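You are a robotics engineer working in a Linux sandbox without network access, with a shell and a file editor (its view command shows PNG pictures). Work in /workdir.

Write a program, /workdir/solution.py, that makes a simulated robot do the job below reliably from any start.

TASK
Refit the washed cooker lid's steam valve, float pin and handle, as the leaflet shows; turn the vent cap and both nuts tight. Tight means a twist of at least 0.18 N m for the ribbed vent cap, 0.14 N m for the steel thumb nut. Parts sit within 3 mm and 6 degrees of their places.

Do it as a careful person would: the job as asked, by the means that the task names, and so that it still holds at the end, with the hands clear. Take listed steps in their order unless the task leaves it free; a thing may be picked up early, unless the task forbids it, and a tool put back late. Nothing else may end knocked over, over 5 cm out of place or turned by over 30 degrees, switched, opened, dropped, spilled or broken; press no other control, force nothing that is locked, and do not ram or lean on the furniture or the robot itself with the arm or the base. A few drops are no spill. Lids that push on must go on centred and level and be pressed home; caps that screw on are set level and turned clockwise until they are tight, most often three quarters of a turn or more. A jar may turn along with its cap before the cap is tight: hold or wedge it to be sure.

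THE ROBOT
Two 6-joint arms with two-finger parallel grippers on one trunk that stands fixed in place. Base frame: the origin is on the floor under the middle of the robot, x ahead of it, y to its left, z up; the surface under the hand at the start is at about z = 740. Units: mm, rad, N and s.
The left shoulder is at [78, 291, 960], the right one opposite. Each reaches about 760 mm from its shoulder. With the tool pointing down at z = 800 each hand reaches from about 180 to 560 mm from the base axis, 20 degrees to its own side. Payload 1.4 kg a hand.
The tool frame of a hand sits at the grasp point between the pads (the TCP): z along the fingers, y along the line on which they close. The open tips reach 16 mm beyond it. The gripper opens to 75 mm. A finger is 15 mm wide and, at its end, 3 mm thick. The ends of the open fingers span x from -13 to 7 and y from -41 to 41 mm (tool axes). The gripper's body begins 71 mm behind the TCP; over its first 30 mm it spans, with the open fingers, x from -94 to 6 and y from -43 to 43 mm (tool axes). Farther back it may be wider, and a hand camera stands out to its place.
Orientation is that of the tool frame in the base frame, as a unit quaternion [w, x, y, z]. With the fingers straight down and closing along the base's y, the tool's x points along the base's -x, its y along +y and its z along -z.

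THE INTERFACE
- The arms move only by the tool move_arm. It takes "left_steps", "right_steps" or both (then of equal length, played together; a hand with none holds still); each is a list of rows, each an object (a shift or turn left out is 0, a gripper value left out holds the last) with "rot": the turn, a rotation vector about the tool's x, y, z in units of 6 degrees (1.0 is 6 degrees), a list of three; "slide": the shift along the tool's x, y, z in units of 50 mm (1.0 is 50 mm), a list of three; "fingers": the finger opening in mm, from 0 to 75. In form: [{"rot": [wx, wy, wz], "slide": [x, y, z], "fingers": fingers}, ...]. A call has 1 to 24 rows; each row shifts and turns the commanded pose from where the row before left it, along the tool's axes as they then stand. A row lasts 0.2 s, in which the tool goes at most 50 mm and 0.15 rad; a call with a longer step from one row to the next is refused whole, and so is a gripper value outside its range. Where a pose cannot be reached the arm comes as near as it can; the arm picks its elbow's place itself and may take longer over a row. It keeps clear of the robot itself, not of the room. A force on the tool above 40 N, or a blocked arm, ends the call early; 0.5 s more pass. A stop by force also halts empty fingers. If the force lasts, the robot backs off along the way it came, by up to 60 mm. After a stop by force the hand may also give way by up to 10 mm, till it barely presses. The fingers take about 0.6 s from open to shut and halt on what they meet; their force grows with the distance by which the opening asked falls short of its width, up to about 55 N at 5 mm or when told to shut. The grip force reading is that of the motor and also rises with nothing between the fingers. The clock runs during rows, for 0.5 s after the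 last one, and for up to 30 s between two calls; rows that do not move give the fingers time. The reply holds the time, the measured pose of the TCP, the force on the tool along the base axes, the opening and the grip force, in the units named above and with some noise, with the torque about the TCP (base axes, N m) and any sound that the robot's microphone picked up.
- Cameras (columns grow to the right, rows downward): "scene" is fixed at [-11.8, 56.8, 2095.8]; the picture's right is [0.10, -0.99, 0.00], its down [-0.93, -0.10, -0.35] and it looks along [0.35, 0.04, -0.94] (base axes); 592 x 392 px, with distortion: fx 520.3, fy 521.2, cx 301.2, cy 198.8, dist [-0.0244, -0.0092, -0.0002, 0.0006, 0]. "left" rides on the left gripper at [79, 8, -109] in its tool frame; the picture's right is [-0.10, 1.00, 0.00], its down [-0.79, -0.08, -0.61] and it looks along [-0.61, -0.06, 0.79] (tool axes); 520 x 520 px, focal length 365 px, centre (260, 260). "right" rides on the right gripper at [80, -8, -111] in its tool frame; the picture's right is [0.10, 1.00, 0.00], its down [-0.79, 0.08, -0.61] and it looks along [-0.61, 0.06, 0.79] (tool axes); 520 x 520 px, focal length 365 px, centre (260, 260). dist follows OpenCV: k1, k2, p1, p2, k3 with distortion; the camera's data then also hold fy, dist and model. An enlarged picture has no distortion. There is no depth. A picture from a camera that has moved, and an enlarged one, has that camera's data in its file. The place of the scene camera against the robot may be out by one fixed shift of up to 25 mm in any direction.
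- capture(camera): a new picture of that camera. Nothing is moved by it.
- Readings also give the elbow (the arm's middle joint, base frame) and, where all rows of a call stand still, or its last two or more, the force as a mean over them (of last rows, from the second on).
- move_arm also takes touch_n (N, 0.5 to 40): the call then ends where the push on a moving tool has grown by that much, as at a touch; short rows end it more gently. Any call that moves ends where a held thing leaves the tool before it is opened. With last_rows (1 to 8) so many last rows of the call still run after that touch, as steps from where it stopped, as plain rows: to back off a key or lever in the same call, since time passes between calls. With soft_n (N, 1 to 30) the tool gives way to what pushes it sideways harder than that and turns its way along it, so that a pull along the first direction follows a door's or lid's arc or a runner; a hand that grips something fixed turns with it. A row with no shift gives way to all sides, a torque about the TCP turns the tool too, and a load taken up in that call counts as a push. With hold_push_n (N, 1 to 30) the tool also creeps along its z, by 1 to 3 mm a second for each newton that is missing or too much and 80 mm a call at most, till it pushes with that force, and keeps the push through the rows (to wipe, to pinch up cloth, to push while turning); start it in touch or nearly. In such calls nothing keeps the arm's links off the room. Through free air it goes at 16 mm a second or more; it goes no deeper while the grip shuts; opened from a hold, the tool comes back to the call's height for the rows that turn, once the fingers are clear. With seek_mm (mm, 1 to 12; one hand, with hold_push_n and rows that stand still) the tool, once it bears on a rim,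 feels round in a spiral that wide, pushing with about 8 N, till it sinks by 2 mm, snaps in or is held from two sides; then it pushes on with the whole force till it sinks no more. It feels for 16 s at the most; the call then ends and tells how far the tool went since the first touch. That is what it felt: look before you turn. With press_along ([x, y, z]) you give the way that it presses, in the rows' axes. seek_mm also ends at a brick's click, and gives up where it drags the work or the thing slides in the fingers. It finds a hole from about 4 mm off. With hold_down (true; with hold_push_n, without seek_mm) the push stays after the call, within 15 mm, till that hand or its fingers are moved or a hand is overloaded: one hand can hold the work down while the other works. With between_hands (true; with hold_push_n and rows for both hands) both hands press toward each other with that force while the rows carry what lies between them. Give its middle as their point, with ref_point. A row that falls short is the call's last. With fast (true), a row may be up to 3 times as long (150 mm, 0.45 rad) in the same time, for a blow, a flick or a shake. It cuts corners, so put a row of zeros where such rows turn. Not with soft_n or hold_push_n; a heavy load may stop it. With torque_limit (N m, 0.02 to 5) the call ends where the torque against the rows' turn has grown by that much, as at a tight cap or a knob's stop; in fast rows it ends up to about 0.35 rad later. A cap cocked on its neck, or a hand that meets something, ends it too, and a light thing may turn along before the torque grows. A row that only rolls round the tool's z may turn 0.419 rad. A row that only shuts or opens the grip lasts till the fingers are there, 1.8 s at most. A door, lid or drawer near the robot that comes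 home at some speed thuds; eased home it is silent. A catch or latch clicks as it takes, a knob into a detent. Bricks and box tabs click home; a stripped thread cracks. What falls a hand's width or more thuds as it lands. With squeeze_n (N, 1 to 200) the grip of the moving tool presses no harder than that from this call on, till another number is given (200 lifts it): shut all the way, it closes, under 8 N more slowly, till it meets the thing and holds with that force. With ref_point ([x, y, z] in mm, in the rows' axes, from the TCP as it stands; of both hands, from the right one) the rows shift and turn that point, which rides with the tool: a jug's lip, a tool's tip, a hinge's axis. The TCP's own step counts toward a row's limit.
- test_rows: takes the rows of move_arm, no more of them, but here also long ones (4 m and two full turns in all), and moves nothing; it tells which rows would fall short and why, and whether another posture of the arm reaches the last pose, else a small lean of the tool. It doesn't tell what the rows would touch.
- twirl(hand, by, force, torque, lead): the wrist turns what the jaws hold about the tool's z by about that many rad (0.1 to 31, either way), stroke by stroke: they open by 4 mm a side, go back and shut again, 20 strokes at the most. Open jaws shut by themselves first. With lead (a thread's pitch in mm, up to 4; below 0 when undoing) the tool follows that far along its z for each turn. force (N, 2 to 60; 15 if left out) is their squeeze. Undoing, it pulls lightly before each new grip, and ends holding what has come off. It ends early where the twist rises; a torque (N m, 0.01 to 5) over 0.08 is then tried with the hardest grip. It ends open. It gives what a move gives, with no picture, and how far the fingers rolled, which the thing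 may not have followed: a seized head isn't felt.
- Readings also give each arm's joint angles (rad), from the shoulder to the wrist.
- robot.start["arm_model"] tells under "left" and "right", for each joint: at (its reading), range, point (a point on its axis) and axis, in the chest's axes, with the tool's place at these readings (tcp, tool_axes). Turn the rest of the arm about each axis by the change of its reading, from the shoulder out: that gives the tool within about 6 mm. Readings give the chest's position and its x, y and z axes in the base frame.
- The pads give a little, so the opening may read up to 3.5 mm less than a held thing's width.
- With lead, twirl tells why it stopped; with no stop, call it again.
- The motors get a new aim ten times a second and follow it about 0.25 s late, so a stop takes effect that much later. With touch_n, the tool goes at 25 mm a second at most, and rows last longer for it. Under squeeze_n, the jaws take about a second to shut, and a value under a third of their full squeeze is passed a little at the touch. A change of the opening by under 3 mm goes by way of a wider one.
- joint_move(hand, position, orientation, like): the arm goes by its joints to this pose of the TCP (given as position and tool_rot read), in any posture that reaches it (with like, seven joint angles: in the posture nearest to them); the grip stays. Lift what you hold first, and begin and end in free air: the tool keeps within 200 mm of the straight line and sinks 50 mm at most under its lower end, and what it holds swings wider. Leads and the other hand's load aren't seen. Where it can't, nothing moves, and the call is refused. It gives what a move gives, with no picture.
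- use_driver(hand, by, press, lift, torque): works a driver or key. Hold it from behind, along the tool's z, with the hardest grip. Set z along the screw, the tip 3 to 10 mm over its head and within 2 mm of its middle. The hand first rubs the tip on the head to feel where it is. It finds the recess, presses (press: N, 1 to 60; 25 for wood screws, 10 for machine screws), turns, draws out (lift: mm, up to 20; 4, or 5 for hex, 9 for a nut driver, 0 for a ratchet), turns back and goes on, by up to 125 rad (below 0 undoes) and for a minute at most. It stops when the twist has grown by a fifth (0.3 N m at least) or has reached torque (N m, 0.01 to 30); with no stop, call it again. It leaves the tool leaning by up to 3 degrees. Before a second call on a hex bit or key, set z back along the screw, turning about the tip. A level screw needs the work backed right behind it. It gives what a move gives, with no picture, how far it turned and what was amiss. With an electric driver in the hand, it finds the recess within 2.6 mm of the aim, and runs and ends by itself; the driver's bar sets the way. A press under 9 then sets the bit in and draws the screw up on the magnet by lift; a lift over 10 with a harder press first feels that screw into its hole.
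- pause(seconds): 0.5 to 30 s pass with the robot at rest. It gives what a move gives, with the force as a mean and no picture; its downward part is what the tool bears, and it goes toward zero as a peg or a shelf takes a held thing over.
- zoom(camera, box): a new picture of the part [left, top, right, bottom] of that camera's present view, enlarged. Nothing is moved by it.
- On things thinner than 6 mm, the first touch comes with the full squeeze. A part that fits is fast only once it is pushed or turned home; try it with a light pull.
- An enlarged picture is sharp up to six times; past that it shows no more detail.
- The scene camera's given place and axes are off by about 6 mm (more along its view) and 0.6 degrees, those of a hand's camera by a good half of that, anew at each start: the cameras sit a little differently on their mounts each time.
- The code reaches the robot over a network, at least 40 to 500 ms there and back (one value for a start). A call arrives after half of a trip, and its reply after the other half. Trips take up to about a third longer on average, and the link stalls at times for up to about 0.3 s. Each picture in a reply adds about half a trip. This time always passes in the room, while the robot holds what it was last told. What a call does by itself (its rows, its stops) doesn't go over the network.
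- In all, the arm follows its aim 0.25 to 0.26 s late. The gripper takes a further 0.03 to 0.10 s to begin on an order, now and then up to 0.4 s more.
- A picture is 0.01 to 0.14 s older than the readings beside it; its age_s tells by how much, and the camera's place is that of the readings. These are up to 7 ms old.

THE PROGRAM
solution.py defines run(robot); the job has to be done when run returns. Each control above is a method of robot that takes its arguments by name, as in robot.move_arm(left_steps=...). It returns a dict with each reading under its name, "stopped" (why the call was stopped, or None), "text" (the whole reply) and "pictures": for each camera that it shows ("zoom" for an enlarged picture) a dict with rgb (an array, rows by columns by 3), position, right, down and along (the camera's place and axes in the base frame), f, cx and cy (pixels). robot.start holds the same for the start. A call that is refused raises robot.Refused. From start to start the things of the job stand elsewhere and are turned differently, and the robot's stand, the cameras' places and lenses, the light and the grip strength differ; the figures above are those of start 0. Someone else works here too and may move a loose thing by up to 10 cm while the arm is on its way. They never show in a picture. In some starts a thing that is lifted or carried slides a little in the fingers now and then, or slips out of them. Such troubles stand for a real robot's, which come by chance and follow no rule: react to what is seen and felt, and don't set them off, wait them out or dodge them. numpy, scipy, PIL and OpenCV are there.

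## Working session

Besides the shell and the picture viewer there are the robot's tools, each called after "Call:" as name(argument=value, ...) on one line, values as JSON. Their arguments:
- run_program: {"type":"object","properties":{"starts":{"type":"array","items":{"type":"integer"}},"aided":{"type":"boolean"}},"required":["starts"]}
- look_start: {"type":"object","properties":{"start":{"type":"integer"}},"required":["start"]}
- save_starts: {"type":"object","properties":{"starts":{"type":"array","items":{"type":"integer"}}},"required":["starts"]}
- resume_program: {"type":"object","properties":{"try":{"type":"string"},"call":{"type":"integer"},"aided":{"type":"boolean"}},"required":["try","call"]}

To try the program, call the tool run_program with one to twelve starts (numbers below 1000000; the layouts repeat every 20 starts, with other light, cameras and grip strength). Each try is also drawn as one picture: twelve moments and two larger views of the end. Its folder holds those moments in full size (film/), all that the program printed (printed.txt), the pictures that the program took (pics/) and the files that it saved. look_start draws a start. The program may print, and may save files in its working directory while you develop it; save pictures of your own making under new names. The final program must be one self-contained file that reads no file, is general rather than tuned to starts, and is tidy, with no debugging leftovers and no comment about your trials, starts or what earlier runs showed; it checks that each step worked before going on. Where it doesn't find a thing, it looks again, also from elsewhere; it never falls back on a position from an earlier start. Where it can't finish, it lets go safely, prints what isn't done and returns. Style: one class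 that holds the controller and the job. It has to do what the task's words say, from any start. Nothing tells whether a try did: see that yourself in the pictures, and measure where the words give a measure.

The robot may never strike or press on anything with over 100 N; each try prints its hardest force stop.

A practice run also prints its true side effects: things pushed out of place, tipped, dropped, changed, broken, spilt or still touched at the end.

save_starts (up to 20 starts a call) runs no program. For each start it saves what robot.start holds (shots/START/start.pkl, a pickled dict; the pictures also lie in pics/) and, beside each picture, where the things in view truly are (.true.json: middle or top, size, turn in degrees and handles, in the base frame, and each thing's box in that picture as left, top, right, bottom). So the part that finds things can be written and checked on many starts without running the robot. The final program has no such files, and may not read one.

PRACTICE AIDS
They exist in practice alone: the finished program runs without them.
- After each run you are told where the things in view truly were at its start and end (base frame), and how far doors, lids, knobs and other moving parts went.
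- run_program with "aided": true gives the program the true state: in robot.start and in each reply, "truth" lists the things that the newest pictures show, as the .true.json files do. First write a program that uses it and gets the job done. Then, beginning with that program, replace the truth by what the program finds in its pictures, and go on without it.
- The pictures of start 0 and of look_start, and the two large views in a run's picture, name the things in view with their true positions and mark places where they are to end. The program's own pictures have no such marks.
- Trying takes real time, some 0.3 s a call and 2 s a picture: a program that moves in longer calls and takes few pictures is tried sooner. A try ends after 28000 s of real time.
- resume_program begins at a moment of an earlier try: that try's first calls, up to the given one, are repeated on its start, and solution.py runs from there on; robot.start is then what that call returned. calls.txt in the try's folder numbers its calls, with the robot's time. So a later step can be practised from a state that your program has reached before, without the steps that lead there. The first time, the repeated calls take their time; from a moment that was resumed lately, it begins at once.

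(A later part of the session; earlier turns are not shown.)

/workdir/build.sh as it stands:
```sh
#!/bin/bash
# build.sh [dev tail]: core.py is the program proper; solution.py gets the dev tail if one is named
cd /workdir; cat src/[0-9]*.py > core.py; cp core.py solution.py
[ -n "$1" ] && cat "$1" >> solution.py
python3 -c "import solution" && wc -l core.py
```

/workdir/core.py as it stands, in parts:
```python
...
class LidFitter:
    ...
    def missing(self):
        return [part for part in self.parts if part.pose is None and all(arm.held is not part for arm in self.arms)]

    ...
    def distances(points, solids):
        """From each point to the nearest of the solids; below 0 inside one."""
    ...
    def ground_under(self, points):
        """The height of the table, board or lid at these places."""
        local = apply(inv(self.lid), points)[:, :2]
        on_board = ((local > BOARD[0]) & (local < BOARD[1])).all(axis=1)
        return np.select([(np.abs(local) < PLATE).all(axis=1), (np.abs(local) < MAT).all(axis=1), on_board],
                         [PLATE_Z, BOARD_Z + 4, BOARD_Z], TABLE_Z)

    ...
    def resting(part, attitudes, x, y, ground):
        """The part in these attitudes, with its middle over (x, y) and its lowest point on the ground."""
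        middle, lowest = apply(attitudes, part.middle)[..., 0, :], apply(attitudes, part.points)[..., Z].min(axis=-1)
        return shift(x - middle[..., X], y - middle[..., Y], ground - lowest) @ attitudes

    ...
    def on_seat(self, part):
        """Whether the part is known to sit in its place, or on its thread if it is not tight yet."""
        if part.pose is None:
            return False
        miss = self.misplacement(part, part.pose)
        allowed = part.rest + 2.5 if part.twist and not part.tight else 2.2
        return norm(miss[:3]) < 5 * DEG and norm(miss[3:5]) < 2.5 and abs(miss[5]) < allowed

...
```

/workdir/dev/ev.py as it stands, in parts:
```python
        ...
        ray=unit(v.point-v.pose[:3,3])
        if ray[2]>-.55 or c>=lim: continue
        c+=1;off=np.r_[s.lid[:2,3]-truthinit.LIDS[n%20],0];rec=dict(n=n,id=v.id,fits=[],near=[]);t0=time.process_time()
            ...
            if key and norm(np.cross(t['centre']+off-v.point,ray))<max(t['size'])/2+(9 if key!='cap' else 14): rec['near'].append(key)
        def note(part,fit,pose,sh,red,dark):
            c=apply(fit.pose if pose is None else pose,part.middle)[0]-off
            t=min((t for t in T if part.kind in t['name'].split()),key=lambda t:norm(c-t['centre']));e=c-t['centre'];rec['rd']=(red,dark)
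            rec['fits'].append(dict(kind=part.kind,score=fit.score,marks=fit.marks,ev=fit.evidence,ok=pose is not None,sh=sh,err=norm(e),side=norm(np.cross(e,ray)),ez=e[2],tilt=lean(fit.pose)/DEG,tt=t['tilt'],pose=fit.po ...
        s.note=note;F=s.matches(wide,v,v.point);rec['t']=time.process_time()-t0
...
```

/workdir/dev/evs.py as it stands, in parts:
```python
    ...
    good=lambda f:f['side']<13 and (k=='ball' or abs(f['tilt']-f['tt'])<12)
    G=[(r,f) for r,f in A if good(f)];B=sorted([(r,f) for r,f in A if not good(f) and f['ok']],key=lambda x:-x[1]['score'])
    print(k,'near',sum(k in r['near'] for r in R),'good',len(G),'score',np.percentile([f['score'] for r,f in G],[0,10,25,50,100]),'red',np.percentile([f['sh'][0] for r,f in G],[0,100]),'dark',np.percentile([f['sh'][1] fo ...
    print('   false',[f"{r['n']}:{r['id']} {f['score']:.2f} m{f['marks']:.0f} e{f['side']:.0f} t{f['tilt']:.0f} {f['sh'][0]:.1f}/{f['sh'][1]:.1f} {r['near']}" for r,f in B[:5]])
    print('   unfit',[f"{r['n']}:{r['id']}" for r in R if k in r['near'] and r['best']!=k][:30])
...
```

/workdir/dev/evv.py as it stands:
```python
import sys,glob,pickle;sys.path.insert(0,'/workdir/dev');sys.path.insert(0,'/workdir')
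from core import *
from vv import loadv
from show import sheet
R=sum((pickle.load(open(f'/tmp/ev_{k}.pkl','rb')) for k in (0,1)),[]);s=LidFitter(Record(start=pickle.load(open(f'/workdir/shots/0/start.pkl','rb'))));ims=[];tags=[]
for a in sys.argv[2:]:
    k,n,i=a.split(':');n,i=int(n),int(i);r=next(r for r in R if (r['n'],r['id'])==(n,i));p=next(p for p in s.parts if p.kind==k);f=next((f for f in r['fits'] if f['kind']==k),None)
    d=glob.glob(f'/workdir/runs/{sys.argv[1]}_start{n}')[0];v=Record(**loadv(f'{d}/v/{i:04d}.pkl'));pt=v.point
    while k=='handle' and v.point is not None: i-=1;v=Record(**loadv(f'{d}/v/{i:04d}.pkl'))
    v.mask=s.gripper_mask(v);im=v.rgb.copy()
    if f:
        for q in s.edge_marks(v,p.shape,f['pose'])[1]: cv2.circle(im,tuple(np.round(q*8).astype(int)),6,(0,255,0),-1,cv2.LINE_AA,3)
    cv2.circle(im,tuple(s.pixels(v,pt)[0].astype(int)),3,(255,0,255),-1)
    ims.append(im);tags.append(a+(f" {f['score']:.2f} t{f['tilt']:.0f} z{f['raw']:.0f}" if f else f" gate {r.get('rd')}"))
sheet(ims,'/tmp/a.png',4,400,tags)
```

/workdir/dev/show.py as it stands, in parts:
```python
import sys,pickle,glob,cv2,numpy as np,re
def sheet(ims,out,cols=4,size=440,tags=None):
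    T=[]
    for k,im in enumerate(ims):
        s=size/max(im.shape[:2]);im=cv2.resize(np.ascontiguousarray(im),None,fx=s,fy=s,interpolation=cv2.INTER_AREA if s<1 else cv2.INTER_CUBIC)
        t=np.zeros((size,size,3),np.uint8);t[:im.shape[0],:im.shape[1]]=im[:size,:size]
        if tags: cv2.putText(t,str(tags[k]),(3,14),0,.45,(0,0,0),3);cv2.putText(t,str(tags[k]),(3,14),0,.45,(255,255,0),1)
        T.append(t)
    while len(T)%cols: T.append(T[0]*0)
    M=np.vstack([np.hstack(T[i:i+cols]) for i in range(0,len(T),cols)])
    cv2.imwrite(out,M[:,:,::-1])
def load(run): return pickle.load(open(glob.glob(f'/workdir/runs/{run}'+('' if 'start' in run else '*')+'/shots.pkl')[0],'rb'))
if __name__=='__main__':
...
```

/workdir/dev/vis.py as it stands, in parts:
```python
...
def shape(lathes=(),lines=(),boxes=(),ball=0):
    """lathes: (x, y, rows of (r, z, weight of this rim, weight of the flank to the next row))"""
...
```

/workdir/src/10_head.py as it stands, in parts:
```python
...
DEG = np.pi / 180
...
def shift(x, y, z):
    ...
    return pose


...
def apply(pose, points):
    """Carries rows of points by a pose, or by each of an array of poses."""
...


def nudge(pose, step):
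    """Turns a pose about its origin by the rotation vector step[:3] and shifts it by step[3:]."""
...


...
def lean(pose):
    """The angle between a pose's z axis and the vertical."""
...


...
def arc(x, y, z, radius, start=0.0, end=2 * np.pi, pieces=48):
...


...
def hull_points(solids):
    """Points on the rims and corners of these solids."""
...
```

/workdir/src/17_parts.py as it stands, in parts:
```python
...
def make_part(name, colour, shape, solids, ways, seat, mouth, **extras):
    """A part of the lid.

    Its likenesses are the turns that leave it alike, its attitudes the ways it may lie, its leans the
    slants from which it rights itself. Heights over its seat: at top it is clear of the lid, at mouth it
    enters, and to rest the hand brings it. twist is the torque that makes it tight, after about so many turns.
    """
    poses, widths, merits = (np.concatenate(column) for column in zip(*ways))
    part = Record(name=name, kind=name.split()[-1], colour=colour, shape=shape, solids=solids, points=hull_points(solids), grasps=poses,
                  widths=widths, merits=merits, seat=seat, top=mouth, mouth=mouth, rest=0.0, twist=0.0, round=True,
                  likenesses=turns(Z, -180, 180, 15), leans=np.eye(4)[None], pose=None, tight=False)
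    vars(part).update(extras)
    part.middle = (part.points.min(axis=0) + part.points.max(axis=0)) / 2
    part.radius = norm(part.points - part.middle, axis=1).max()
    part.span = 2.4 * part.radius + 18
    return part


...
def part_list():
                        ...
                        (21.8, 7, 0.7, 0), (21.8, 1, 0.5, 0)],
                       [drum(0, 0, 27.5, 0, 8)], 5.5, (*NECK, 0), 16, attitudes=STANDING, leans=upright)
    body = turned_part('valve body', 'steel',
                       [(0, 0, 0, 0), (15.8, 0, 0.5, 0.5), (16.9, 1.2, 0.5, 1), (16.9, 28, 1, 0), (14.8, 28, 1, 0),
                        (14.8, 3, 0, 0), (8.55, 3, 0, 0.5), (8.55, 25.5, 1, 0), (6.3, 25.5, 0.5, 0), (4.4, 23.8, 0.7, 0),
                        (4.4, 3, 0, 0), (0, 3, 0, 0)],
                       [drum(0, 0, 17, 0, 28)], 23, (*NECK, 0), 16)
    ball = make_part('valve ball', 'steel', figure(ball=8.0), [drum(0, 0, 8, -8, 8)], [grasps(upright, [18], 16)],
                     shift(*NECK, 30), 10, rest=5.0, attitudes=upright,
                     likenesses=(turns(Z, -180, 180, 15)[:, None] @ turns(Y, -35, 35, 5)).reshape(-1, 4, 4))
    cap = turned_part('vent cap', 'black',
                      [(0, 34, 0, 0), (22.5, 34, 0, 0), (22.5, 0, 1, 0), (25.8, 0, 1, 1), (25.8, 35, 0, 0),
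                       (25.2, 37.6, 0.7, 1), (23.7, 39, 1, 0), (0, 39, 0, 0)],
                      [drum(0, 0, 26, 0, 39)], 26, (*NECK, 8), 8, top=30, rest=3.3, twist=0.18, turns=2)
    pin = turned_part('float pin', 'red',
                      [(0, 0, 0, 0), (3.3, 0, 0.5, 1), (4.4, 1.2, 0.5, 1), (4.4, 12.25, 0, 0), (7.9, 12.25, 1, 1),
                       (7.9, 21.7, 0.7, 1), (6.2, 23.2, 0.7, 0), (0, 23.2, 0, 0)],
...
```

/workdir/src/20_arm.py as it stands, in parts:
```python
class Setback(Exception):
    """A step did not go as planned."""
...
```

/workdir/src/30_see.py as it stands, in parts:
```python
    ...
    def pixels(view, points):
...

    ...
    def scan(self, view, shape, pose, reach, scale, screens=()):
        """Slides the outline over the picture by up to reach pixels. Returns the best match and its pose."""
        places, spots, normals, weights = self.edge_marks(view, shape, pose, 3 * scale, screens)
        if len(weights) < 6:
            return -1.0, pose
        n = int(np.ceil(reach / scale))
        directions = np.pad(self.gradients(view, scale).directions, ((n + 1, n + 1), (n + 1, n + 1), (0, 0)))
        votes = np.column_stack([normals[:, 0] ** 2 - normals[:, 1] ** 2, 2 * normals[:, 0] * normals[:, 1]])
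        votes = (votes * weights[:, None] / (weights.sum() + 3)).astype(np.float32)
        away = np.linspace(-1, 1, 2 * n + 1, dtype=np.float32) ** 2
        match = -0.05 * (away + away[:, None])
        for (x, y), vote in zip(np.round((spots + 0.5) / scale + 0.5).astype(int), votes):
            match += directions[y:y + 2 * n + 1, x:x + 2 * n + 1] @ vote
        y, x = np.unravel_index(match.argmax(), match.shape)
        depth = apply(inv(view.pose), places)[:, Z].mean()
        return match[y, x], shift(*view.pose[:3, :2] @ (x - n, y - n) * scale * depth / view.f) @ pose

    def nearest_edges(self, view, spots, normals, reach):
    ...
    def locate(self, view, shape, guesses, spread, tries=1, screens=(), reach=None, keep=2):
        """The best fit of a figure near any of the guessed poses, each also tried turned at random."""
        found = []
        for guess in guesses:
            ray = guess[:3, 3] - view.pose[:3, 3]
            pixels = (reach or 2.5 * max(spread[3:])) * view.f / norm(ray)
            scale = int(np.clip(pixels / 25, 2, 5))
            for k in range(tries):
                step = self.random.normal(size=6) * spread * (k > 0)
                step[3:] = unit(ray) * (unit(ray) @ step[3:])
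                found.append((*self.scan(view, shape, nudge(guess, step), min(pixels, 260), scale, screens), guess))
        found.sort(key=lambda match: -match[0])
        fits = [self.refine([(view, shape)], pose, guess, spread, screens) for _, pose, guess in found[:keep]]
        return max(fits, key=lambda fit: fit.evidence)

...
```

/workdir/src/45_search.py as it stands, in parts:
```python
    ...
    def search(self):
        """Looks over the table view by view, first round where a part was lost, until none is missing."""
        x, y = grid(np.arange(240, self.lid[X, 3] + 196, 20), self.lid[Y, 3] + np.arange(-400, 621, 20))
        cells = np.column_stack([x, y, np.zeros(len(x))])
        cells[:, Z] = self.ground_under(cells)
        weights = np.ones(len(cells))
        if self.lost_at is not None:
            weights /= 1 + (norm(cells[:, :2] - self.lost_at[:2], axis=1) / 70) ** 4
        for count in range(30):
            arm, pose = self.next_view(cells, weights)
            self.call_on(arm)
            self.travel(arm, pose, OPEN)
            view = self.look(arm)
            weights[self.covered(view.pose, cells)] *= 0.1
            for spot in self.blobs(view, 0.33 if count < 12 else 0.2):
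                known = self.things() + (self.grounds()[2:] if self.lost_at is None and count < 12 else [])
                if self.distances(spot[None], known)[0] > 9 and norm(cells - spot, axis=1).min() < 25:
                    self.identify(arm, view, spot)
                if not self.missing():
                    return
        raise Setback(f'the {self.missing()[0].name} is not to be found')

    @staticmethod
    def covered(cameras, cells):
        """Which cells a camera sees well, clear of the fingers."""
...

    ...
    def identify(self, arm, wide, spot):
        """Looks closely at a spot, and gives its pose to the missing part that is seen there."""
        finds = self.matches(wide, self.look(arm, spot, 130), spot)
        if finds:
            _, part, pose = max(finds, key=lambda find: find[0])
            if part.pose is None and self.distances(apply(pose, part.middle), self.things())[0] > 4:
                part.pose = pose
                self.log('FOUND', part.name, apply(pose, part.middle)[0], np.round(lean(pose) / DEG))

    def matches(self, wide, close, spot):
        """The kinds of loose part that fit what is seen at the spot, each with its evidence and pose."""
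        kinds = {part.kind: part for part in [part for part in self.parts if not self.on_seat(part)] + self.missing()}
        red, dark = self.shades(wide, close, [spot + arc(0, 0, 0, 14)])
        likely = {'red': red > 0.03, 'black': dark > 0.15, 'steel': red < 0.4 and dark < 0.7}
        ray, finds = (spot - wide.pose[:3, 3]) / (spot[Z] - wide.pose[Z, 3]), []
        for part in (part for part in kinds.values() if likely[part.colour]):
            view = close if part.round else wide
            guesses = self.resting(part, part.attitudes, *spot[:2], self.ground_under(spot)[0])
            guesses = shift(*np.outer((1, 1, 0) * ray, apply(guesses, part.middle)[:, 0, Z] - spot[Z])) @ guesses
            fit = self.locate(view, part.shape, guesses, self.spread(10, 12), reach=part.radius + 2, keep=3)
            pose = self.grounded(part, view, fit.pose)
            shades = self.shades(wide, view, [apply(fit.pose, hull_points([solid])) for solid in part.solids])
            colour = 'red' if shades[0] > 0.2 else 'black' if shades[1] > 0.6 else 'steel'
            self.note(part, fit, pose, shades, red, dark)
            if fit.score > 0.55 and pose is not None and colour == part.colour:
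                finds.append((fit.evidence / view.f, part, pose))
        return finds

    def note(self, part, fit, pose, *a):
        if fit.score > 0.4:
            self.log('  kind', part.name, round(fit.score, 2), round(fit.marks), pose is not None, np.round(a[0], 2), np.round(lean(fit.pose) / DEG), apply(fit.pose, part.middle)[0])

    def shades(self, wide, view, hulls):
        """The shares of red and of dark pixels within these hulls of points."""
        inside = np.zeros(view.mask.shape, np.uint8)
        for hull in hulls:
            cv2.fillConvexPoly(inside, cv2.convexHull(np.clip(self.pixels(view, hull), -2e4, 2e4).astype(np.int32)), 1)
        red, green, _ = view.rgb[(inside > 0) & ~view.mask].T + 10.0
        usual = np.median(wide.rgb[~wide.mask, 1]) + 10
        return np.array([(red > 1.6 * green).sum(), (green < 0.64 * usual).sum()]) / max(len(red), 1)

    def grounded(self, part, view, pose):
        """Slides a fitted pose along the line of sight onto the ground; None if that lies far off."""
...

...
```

View /tmp/a.png

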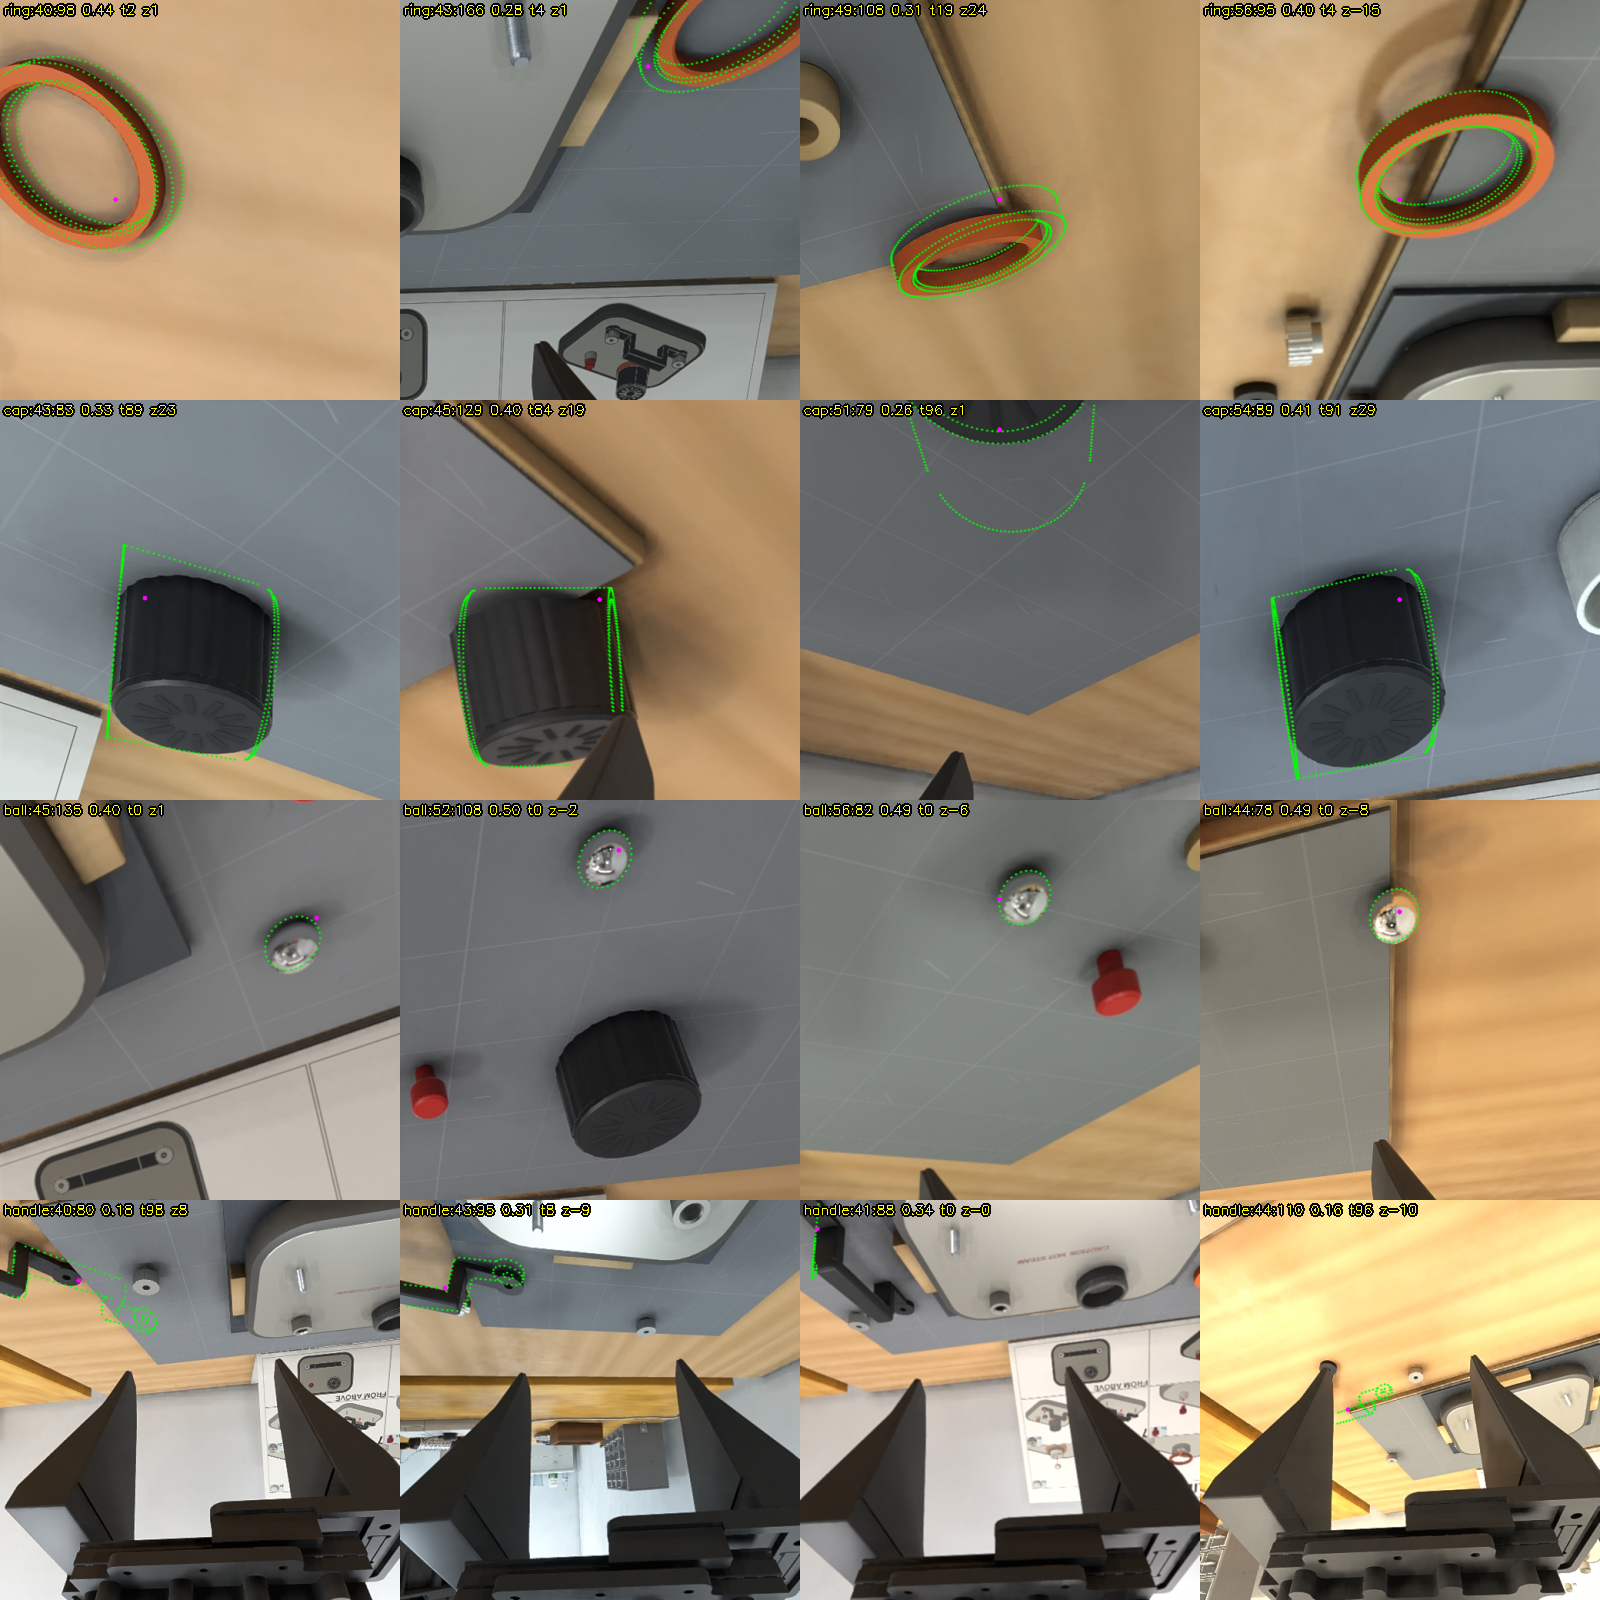

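```bash
cd /workdir; python3 - <<'E'
def sub(path,a,b,n=1):
    s=open(path).read(); assert s.count(a)>=1,(path,a); open(path,'w').write(s.replace(a,b,n))
sub('src/30_see.py',"""            pixels = (reach or 2.5 * max(spread[3:])) * view.f / norm(ray)
""","""            pixels = (reach or 2.5 * max(spread[3:])) * view.f * norm(ray) / (ray @ view.pose[:3, Z]) ** 2
""")
p='src/45_search.py'
s=open(p).read()
a=s.index('    def matches(');b=s.index('    def note(')
s=s[:a]+'''    def matches(self, wide, close, spot):
        """The kinds of loose part that fit what is seen at the spot, each with its evidence and pose."""
        kinds = {part.kind: part for part in [part for part in self.parts if not self.on_seat(part)] + self.missing()}
        red, dark = self.shades(wide, close, [spot + arc(0, 0, 0, 14)])
        likely, finds = {'red': red > 0.03, 'black': dark > 0.15, 'steel': red < 0.4 and dark < 0.7}, []
        for part in (part for part in kinds.values() if likely[part.colour]):
            view, spread = close if part.round else wide, self.spread(10, 12)
            fit = self.locate(view, part.shape, self.guesses(part, view, spot, 0), spread, reach=part.radius + 5, keep=3)
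            if fit.score > 0.27:
                guesses = self.guesses(part, view, apply(fit.pose, part.middle)[0], part.radius + 10)
                fit = self.locate(view, part.shape, guesses, spread, reach=0.3 * part.radius + 2, keep=5)
            pose = self.grounded(part, view, fit.pose)
            shades = self.shades(wide, view, [apply(fit.pose, hull_points([solid])) for solid in part.solids])
            colour = 'red' if shades[0] > 0.2 else 'black' if shades[1] > 0.6 else 'steel'
            shown = self.shown(view, apply(fit.pose, part.points))
            self.note(part, fit, pose, shades, red, dark, shown)
            if fit.score > 0.68 * part.clarity and shown > 0.7 and pose is not None and colour == part.colour:
                finds.append((fit.evidence / view.f, part, pose))
        return finds

    def guesses(self, part, view, spot, around):
        """The part in all its attitudes, with its middle in line with the spot, on each level found around there."""
        levels = np.unique(self.ground_under(spot + arc(0, 0, 0, around, pieces=8)))
        poses = np.vstack([self.resting(part, part.attitudes, *spot[:2], level) for level in levels])
        ray = (spot - view.pose[:3, 3]) / (spot[Z] - view.pose[Z, 3])
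        return shift(*np.outer((1, 1, 0) * ray, apply(poses, part.middle)[:, 0, Z] - spot[Z])) @ poses

    def shown(self, view, points):
        """The share of these points that the picture shows."""
        columns, rows = np.clip(self.pixels(view, points) + 1, 0, len(view.rgb) + 1).astype(int).T
        return 1 - np.pad(view.mask, 1, constant_values=True)[rows, columns].mean()

'''+s[b:]
s=s.replace("""                if self.distances(spot[None], known)[0] > 9 and norm(cells - spot, axis=1).min() < 25:
                    self.identify(arm, view, spot)
                if not self.missing():
                    return
        raise Setback(f'the {self.missing()[0].name} is not to be found')
""","""                away = norm(cells - spot, axis=1)
                if self.distances(spot[None], known)[0] < 9 or away.min() > 25:
                    continue
                if self.shown(view, spot + arc(0, 0, 0, 20)) < 0.9 or not self.identify(arm, view, spot):
                    fading[away < 60] = np.maximum(fading[away < 60], 0.5)
                if not self.missing():
                    return
            weights *= fading
        names = ', '.join(part.name for part in self.missing())
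        for part in self.parts:
            part.pose = part.pose if self.on_seat(part) else None
        raise Setback(f'not to be found: {names}')
""")
s=s.replace("            weights[self.covered(view.pose, cells)] *= 0.1\n","            fading = np.where(self.covered(view.pose, cells), 0.1, 1)\n")
s=s.replace("""np.round(lean(pose) / DEG))

    def matches""","""np.round(lean(pose) / DEG))
        return bool(finds)

    def matches""")
s=s.replace('''is seen there."""
        finds = self.matches''','''is seen there, if any."""
        finds = self.matches''')
open(p,'w').write(s)
p='src/17_parts.py'
sub(p,"pose=None, tight=False)","clarity=0.8, pose=None, tight=False)")
sub(p,"10, rest=5.0, attitudes=upright,","10, rest=5.0, clarity=0.5, attitudes=upright,")
sub(p,"slants from which it rights itself.","slants from which it rights itself, its clarity the usual score of its fits.\n   ")
sub('dev/ev.py',"def note(part,fit,pose,sh,red,dark):","def note(part,fit,pose,sh,red,dark,shown):")
sub('dev/ev.py',"ok=pose is not None,","ok=pose is not None and shown>.7,shown=shown,")
sub('dev/ev.py',"if ray[2]>-.55 or c>=lim: continue","if ray[2]>-.55 or c>=lim or s.shown(wide,v.point+arc(0,0,0,20))<.9: continue")
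sub('dev/evs.py',"if not good(f) and f['ok']]","if not good(f) and f['ok'] and (k!='ball' or not {'body','pin'}&set(r['near']))]")
E
./build.sh
export OMP_NUM_THREADS=1 OPENBLAS_NUM_THREADS=1; (python3 dev/ev.py 031 0 2 & python3 dev/ev.py 031 1 2; wait); python3 dev/evs.py
```

```text
1436 core.py
191 views, s each 3.4121926223246075
ring near 19 good 19 score [0.44 0.84 0.85 0.9  0.93] red [0.36 0.86] dark [0.32 0.33 0.92 0.99] rawz [-4.1  -3.22 -1.95  2.63  5.15]
   false ["52:107 0.11 m285 e314 t21 0.1/0.2 ['pin']", "45:103 0.09 m272 e116 t3 0.2/0.2 ['pin']", "40:133 0.08 m287 e319 t21 0.1/0.1 ['pin']", "54:102 0.07 m251 e295 t23 0.1/0.2 ['pin']", "43:101 0.05 m291 e161 t2 0.1/0.1 ['pin']"]
   unfit ['40:98', '43:166']
body near 20 good 20 score [0.68 0.76 0.77 0.81 0.91] red [0. 0.] dark [0.22 0.27 0.48 0.63] rawz [-3.91 -3.72 -1.82 -1.08  1.18]
   false ["40:119 0.48 m94 e535 t27 0.0/0.3 ['handle']", "43:129 0.47 m116 e330 t90 0.0/0.1 ['handle']", "44:78 0.45 m100 e270 t88 0.0/0.3 ['ball']", "43:83 0.45 m98 e123 t21 0.0/0.1 ['cap']", "40:219 0.45 m99 e684 t96 0.0/0.8 ['handle']"]
   unfit ['43:186']
ball near 16 good 15 score [0.19 0.24 0.27 0.54 0.7 ] red [0. 0.] dark [0.17 0.18 0.43 0.56] rawz [-14.39  -7.11  -2.12   0.83   2.02]
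   false ["54:145 0.35 m39 e614 t0 0.0/0.5 ['handle', 'nut']", "44:119 0.32 m35 e433 t0 0.0/0.4 ['handle']", "44:153 0.28 m33 e512 t0 0.0/0.6 ['handle']", "59:96 0.28 m37 e387 t0 0.2/0.1 ['ring']", "49:98 0.27 m37 e494 t0 0.0/0.1 ['nut']"]
   unfit ['45:172', '56:82', '56:83', '56:151', '56:152', '56:181', '51:78']
cap near 10 good 9 score [0.25 0.43 0.74 0.75 0.81] red [0. 0.] dark [0.95 0.95 0.97 0.98] rawz [-1.84 -1.32 -0.15  4.81 15.46]
   false ['52:199 0.52 m162 e564 t85 0.0/0.0 []', "40:106 0.50 m255 e347 t1 0.3/0.3 ['ring']", "40:105 0.49 m237 e347 t1 0.3/0.4 ['ring']", "43:102 0.48 m305 e221 t88 0.3/0.4 ['ring']", '43:167 0.48 m164 e170 t24 0.0/0.1 []']
   unfit ['45:129', '45:237', '45:238']
pin near 7 good 7 score [0.73 0.74 0.76 0.78 0.82] red [0.85 0.93] dark [0.67 0.75 0.95 0.96] rawz [-7.52 -7.12 -3.54 -1.63  0.14]
   false ["56:95 0.34 m72 e173 t94 0.3/0.8 ['ring']", "45:102 0.32 m63 e147 t90 0.1/0.5 ['ring']", "49:109 0.31 m74 e97 t5 0.8/1.0 ['ring']", "49:108 0.27 m71 e102 t4 0.7/0.9 ['ring']", "52:116 0.26 m66 e328 t93 0.3/1.0 ['ring']"]
   unfit []
handle near 42 good 12 score [0.5  0.54 0.73 0.76 0.79] red [0.   0.01] dark [0.66 0.66 0.92 0.94] rawz [-3.62 -1.2   0.63  3.95 14.66]
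   false ['40:200 0.42 m149 e295 t92 0.0/0.5 []', '40:199 0.39 m141 e327 t88 0.0/0.5 []', '43:158 0.35 m147 e97 t90 0.0/0.8 []', "52:100 0.35 m109 e277 t83 0.0/0.8 ['nut']", '40:208 0.32 m140 e213 t92 0.0/0.5 []']
   unfit ['40:80', '40:119', '40:120', '40:164', '40:218', '40:219', '43:92', '43:93', '43:95', '43:124', '43:129', '43:161', '43:204', '43:215', '45:91', '45:93', '45:156', '45:221', '49:97', '52:194', '52:201', '56:89', '56:128', '56:142', '56:172', '41:89', '44:119', '44:146', '44:147', '44:148']
nut near 15 good 13 score [0.55 0.69 0.7  0.75 0.78] red [0. 0.] dark [0.07 0.09 0.43 0.52] rawz [-0.36  0.05  1.37  2.72  3.23]
   false ["40:218 0.61 m113 e72 t2 0.0/1.0 ['handle']", "40:80 0.56 m111 e61 t1 0.0/0.8 ['handle']", "44:119 0.55 m114 e81 t2 0.0/0.4 ['handle']", "44:153 0.54 m104 e94 t5 0.0/0.8 ['handle']", "56:128 0.51 m99 e47 t2 0.0/1.0 ['handle']"]
   unfit ['40:79', '43:95', '45:248']
WRONG [(43, 186, 'ball', ['body']), (44, 119, 'nut', ['handle']), (44, 139, 'ball', ['ball'])]
```

```bash
cd /workdir; python3 dev/evv.py 031 ball:45:172 ball:56:82 ball:56:151 ball:56:181 ball:51:78 ball:44:139 body:43:186 nut:44:119 cap:45:237 cap:45:129 nut:45:248 nut:40:79
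```

```text
(no output)
```

View /tmp/a.png

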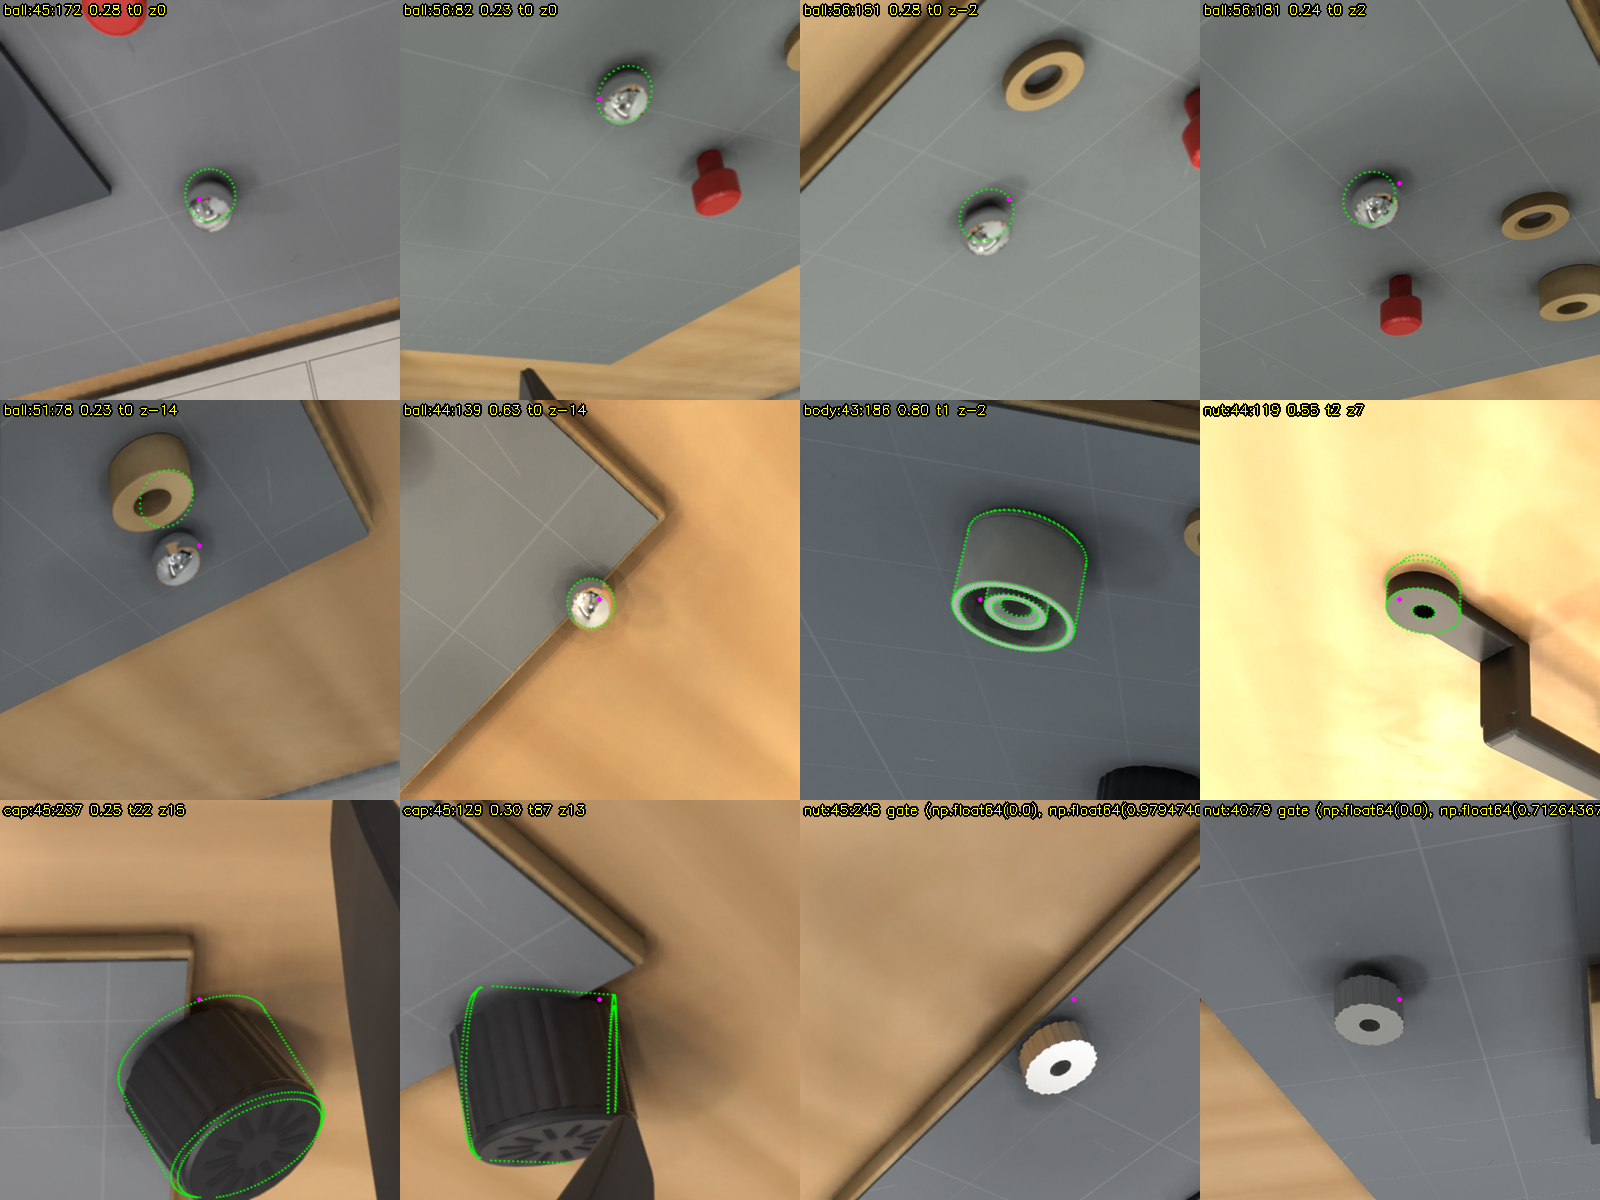

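```bash
cd /workdir; python3 - <<'E'
def sub(path,a,b,n=1):
    s=open(path).read(); assert s.count(a)>=1,(path,a); open(path,'w').write(s.replace(a,b,n))
p='src/30_see.py'
sub(p,'''Returns the best match and its pose."""''','''Returns the best matches with their poses."""''')
sub(p,"            return -1.0, pose\n","            return [(-1.0, pose)]\n")
sub(p,"""        y, x = np.unravel_index(match.argmax(), match.shape)
        depth = apply(inv(view.pose), places)[:, Z].mean()
        return match[y, x], shift(*view.pose[:3, :2] @ (x - n, y - n) * scale * depth / view.f) @ pose
""","""        peaks = np.argwhere(match == cv2.dilate(match, np.ones((5, 5), np.uint8)))
        stride = scale * apply(inv(view.pose), places)[:, Z].mean() / view.f
        return [(match[y, x], shift(*view.pose[:3, :2] @ (x - n, y - n) * stride) @ pose)
                for y, x in peaks[np.argsort(-match[tuple(peaks.T)])[:5 if shape.ball else 1]]]
""")
sub(p,"""                found.append((*self.scan(view, shape, nudge(guess, step), min(pixels, 260), scale, screens), guess))
""","""                found += [(*match, guess) for match in self.scan(view, shape, nudge(guess, step), min(pixels, 260), scale, screens)]
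""")
sub(p,"for _, pose, guess in found[:keep]]","for _, pose, guess in found[:20 if shape.ball else keep]]")
p='src/45_search.py'
sub(p,"if fit.score > 0.27:","if fit.score > 0.28 * part.clarity:")
sub(p,"""        usual = np.median(wide.rgb[~wide.mask, 1]) + 10
        return np.array([(red > 1.6 * green).sum(), (green < 0.64 * usual).sum()]) / max(len(red), 1)
""","""        black = np.median(wide.rgb[wide.mask, 1]) + 10
        return np.r_[(red > 1.6 * green).mean(), np.percentile(green, (20, 50, 90)) / black] if len(red) else np.zeros(4)
""")
sub(p,"red, dark = self.shades(wide, close, [spot + arc(0, 0, 0, 14)])","red, dark, _, _ = self.shades(wide, close, [spot + arc(0, 0, 0, 14)])")
sub(p,"'black': dark > 0.15, 'steel': red < 0.4 and dark < 0.7}","'black': dark < 1.6, 'steel': red < 0.4}")
sub(p,"colour = 'red' if shades[0] > 0.2 else 'black' if shades[1] > 0.6 else 'steel'","colour = 'red' if shades[0] > 0.2 else part.colour if part.colour != 'red' else 'x'")
sub('dev/evs.py',"""'dark',np.percentile([f['sh'][1] for r,f in G],[0,10,90,100])""","""'p20/50/90',np.percentile([f['sh'][1:] for r,f in G],[0,10,90,100],axis=0).T.round(2).tolist(),'spot',np.percentile([r['rd'][1] for r,f in G],[50,100])""")
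sub('dev/evs.py',"{f['sh'][0]:.1f}/{f['sh'][1]:.1f}","{f['sh'].round(1)}")
sub('dev/evs.py',"[:30]","[:8]")
E
./build.sh
export OMP_NUM_THREADS=1 OPENBLAS_NUM_THREADS=1; (python3 dev/ev.py 031 0 2 & python3 dev/ev.py 031 1 2; wait); python3 dev/evs.py
```

```text
1437 core.py
191 views, s each 4.025647493842933
ring near 19 good 19 score [0.44 0.84 0.85 0.9  0.93] red [0.36 0.86] p20/50/90 [[0.89, 0.91, 1.32, 1.37], [1.26, 1.59, 2.51, 2.82], [1.59, 1.85, 3.46, 3.95]] spot [1.6  2.54] rawz [-4.1  -3.22 -1.95  2.63  5.15]
   false ["51:100 0.30 m202 e144 t22 [0.  1.3 1.6 2.7] ['pin']", "52:107 0.11 m285 e314 t21 [0.1 1.8 2.4 2.6] ['pin']", "45:103 0.09 m272 e116 t3 [0.2 1.5 2.  2.1] ['pin']", "40:133 0.08 m287 e319 t21 [0.1 2.1 2.5 2.7] ['pin']", "54:102 0.07 m251 e295 t23 [0.1 1.7 2.  2.1] ['pin']"]
   unfit ['40:98', '43:166']
body near 20 good 20 score [0.68 0.76 0.77 0.81 0.91] red [0. 0.] p20/50/90 [[1.36, 1.37, 1.89, 2.07], [1.77, 1.8, 2.45, 2.61], [3.11, 3.5, 4.65, 4.71]] spot [1.49 2.27] rawz [-3.91 -3.72 -1.82 -1.08  1.18]
   false ["51:93 0.61 m103 e266 t89 [0.  0.6 1.7 2.8] ['handle']", "51:91 0.60 m113 e268 t89 [0.  0.6 1.7 2.8] ['handle']", "51:90 0.57 m105 e280 t89 [0.  0.6 1.6 2.8] ['handle']", '40:200 0.50 m85 e450 t89 [0.  1.1 1.8 2.9] []', "40:119 0.48 m94 e535 t27 [0.  0.8 2.7 3. ] ['handle']"]
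   unfit []
ball near 16 good 16 score [0.28 0.45 0.51 0.56 0.7 ] red [0. 0.] p20/50/90 [[1.18, 1.42, 1.68, 1.77], [1.63, 2.0, 2.36, 2.43], [2.62, 3.07, 3.71, 3.89]] spot [1.72 2.11] rawz [-14.39  -7.11  -3.06  -1.33  -0.13]
   false ["54:145 0.35 m39 e614 t0 [0.  1.5 2.1 3.7] ['handle', 'nut']", "56:96 0.34 m32 e112 t0 [0.4 1.  2.  2.3] ['ring']", "56:100 0.34 m34 e111 t0 [0.4 0.9 2.  2.3] ['ring']", "52:109 0.33 m32 e89 t0 [0.  1.3 1.4 1.4] ['cap']", "44:119 0.32 m35 e433 t0 [0.  0.7 2.3 3.5] ['handle']"]
   unfit ['56:151']
cap near 10 good 9 score [0.47 0.48 0.74 0.75 0.81] red [0. 0.] p20/50/90 [[0.73, 0.74, 0.85, 0.87], [0.89, 0.91, 1.27, 1.27], [1.1, 1.13, 1.54, 1.58]] spot [0.79 1.3 ] rawz [-1.84 -1.38 -0.19  0.9   2.15]
   false ["43:102 0.48 m305 e221 t88 [0.3 1.1 2.2 2.8] ['ring']", "56:95 0.46 m239 e57 t0 [0.3 1.1 2.2 2.8] ['ring']", "45:102 0.44 m278 e258 t179 [0.4 1.1 1.7 2. ] ['ring']", "40:79 0.43 m187 e475 t91 [0.  2.1 2.2 2.3] ['nut']", '54:128 0.43 m183 e331 t90 [0.  1.9 2.  2.1] []']
   unfit ['45:129', '45:237', '45:238']
pin near 7 good 7 score [0.73 0.74 0.76 0.78 0.82] red [0.85 0.93] p20/50/90 [[0.56, 0.56, 0.83, 0.85], [0.86, 0.88, 1.14, 1.15], [1.25, 1.32, 2.01, 2.34]] spot [0.76 1.1 ] rawz [-7.52 -7.12 -3.54 -1.63  0.14]
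   false ["56:95 0.34 m72 e173 t94 [0.3 1.  1.4 2.4] ['ring']", "45:102 0.32 m63 e147 t90 [0.1 1.1 1.6 2. ] ['ring']", "49:109 0.31 m74 e97 t5 [0.8 0.9 1.2 1.6] ['ring']", "49:108 0.31 m63 e104 t4 [0.8 0.9 1.2 1.7] ['ring']", "43:102 0.28 m66 e125 t3 [0.  1.  1.5 3.9] ['ring']"]
   unfit []
handle near 42 good 10 score [0.53 0.66 0.76 0.77 0.79] red [0.   0.01] p20/50/90 [[0.64, 0.71, 0.76, 0.88], [1.34, 1.34, 1.5, 1.64], [1.86, 2.15, 2.64, 2.82]] spot [0.56 0.78] rawz [-3.62 -1.48  0.63  4.44 14.66]
   false ['40:200 0.42 m149 e295 t92 [0.  1.3 1.8 2.9] []', '40:199 0.39 m141 e327 t88 [0.  1.1 1.8 2.9] []', "40:133 0.35 m109 e676 t105 [0.  1.3 2.2 2.6] ['pin']", '43:158 0.35 m147 e97 t90 [0.  1.1 1.6 2.6] []', '40:208 0.32 m140 e213 t92 [0.  1.3 1.8 2.6] []']
   unfit ['40:80', '40:119', '40:120', '40:164', '40:218', '40:219', '43:92', '43:93']
nut near 15 good 15 score [0.55 0.69 0.7  0.75 0.78] red [0. 0.] p20/50/90 [[1.39, 1.57, 2.57, 2.64], [1.7, 2.1, 4.4, 5.61], [2.98, 3.07, 5.2, 5.7]] spot [2.1  3.03] rawz [-0.36  0.07  1.49  2.67  3.23]
   false ["40:218 0.61 m113 e72 t2 [0.  0.8 1.1 1.2] ['handle']", "44:171 0.56 m127 e103 t3 [0.  0.7 1.8 1.9] ['handle']", "40:80 0.56 m111 e61 t1 [0.  0.6 1.3 2.5] ['handle']", "44:146 0.55 m102 e98 t5 [0.  0.6 1.7 1.8] ['handle']", "44:119 0.55 m114 e81 t2 [0.  0.8 2.3 2.5] ['handle']"]
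   unfit ['43:95']
WRONG [(40, 80, 'nut', ['handle']), (40, 218, 'nut', ['handle']), (43, 93, 'nut', ['handle']), (44, 119, 'nut', ['handle']), (44, 139, 'ball', ['ball']), (44, 146, 'nut', ['handle']), (44, 153, 'nut', ['handle']), (44, 171, 'nut', ['handle']), (51, 91, 'body', ['handle']), (51, 93, 'body', ['handle'])]
```

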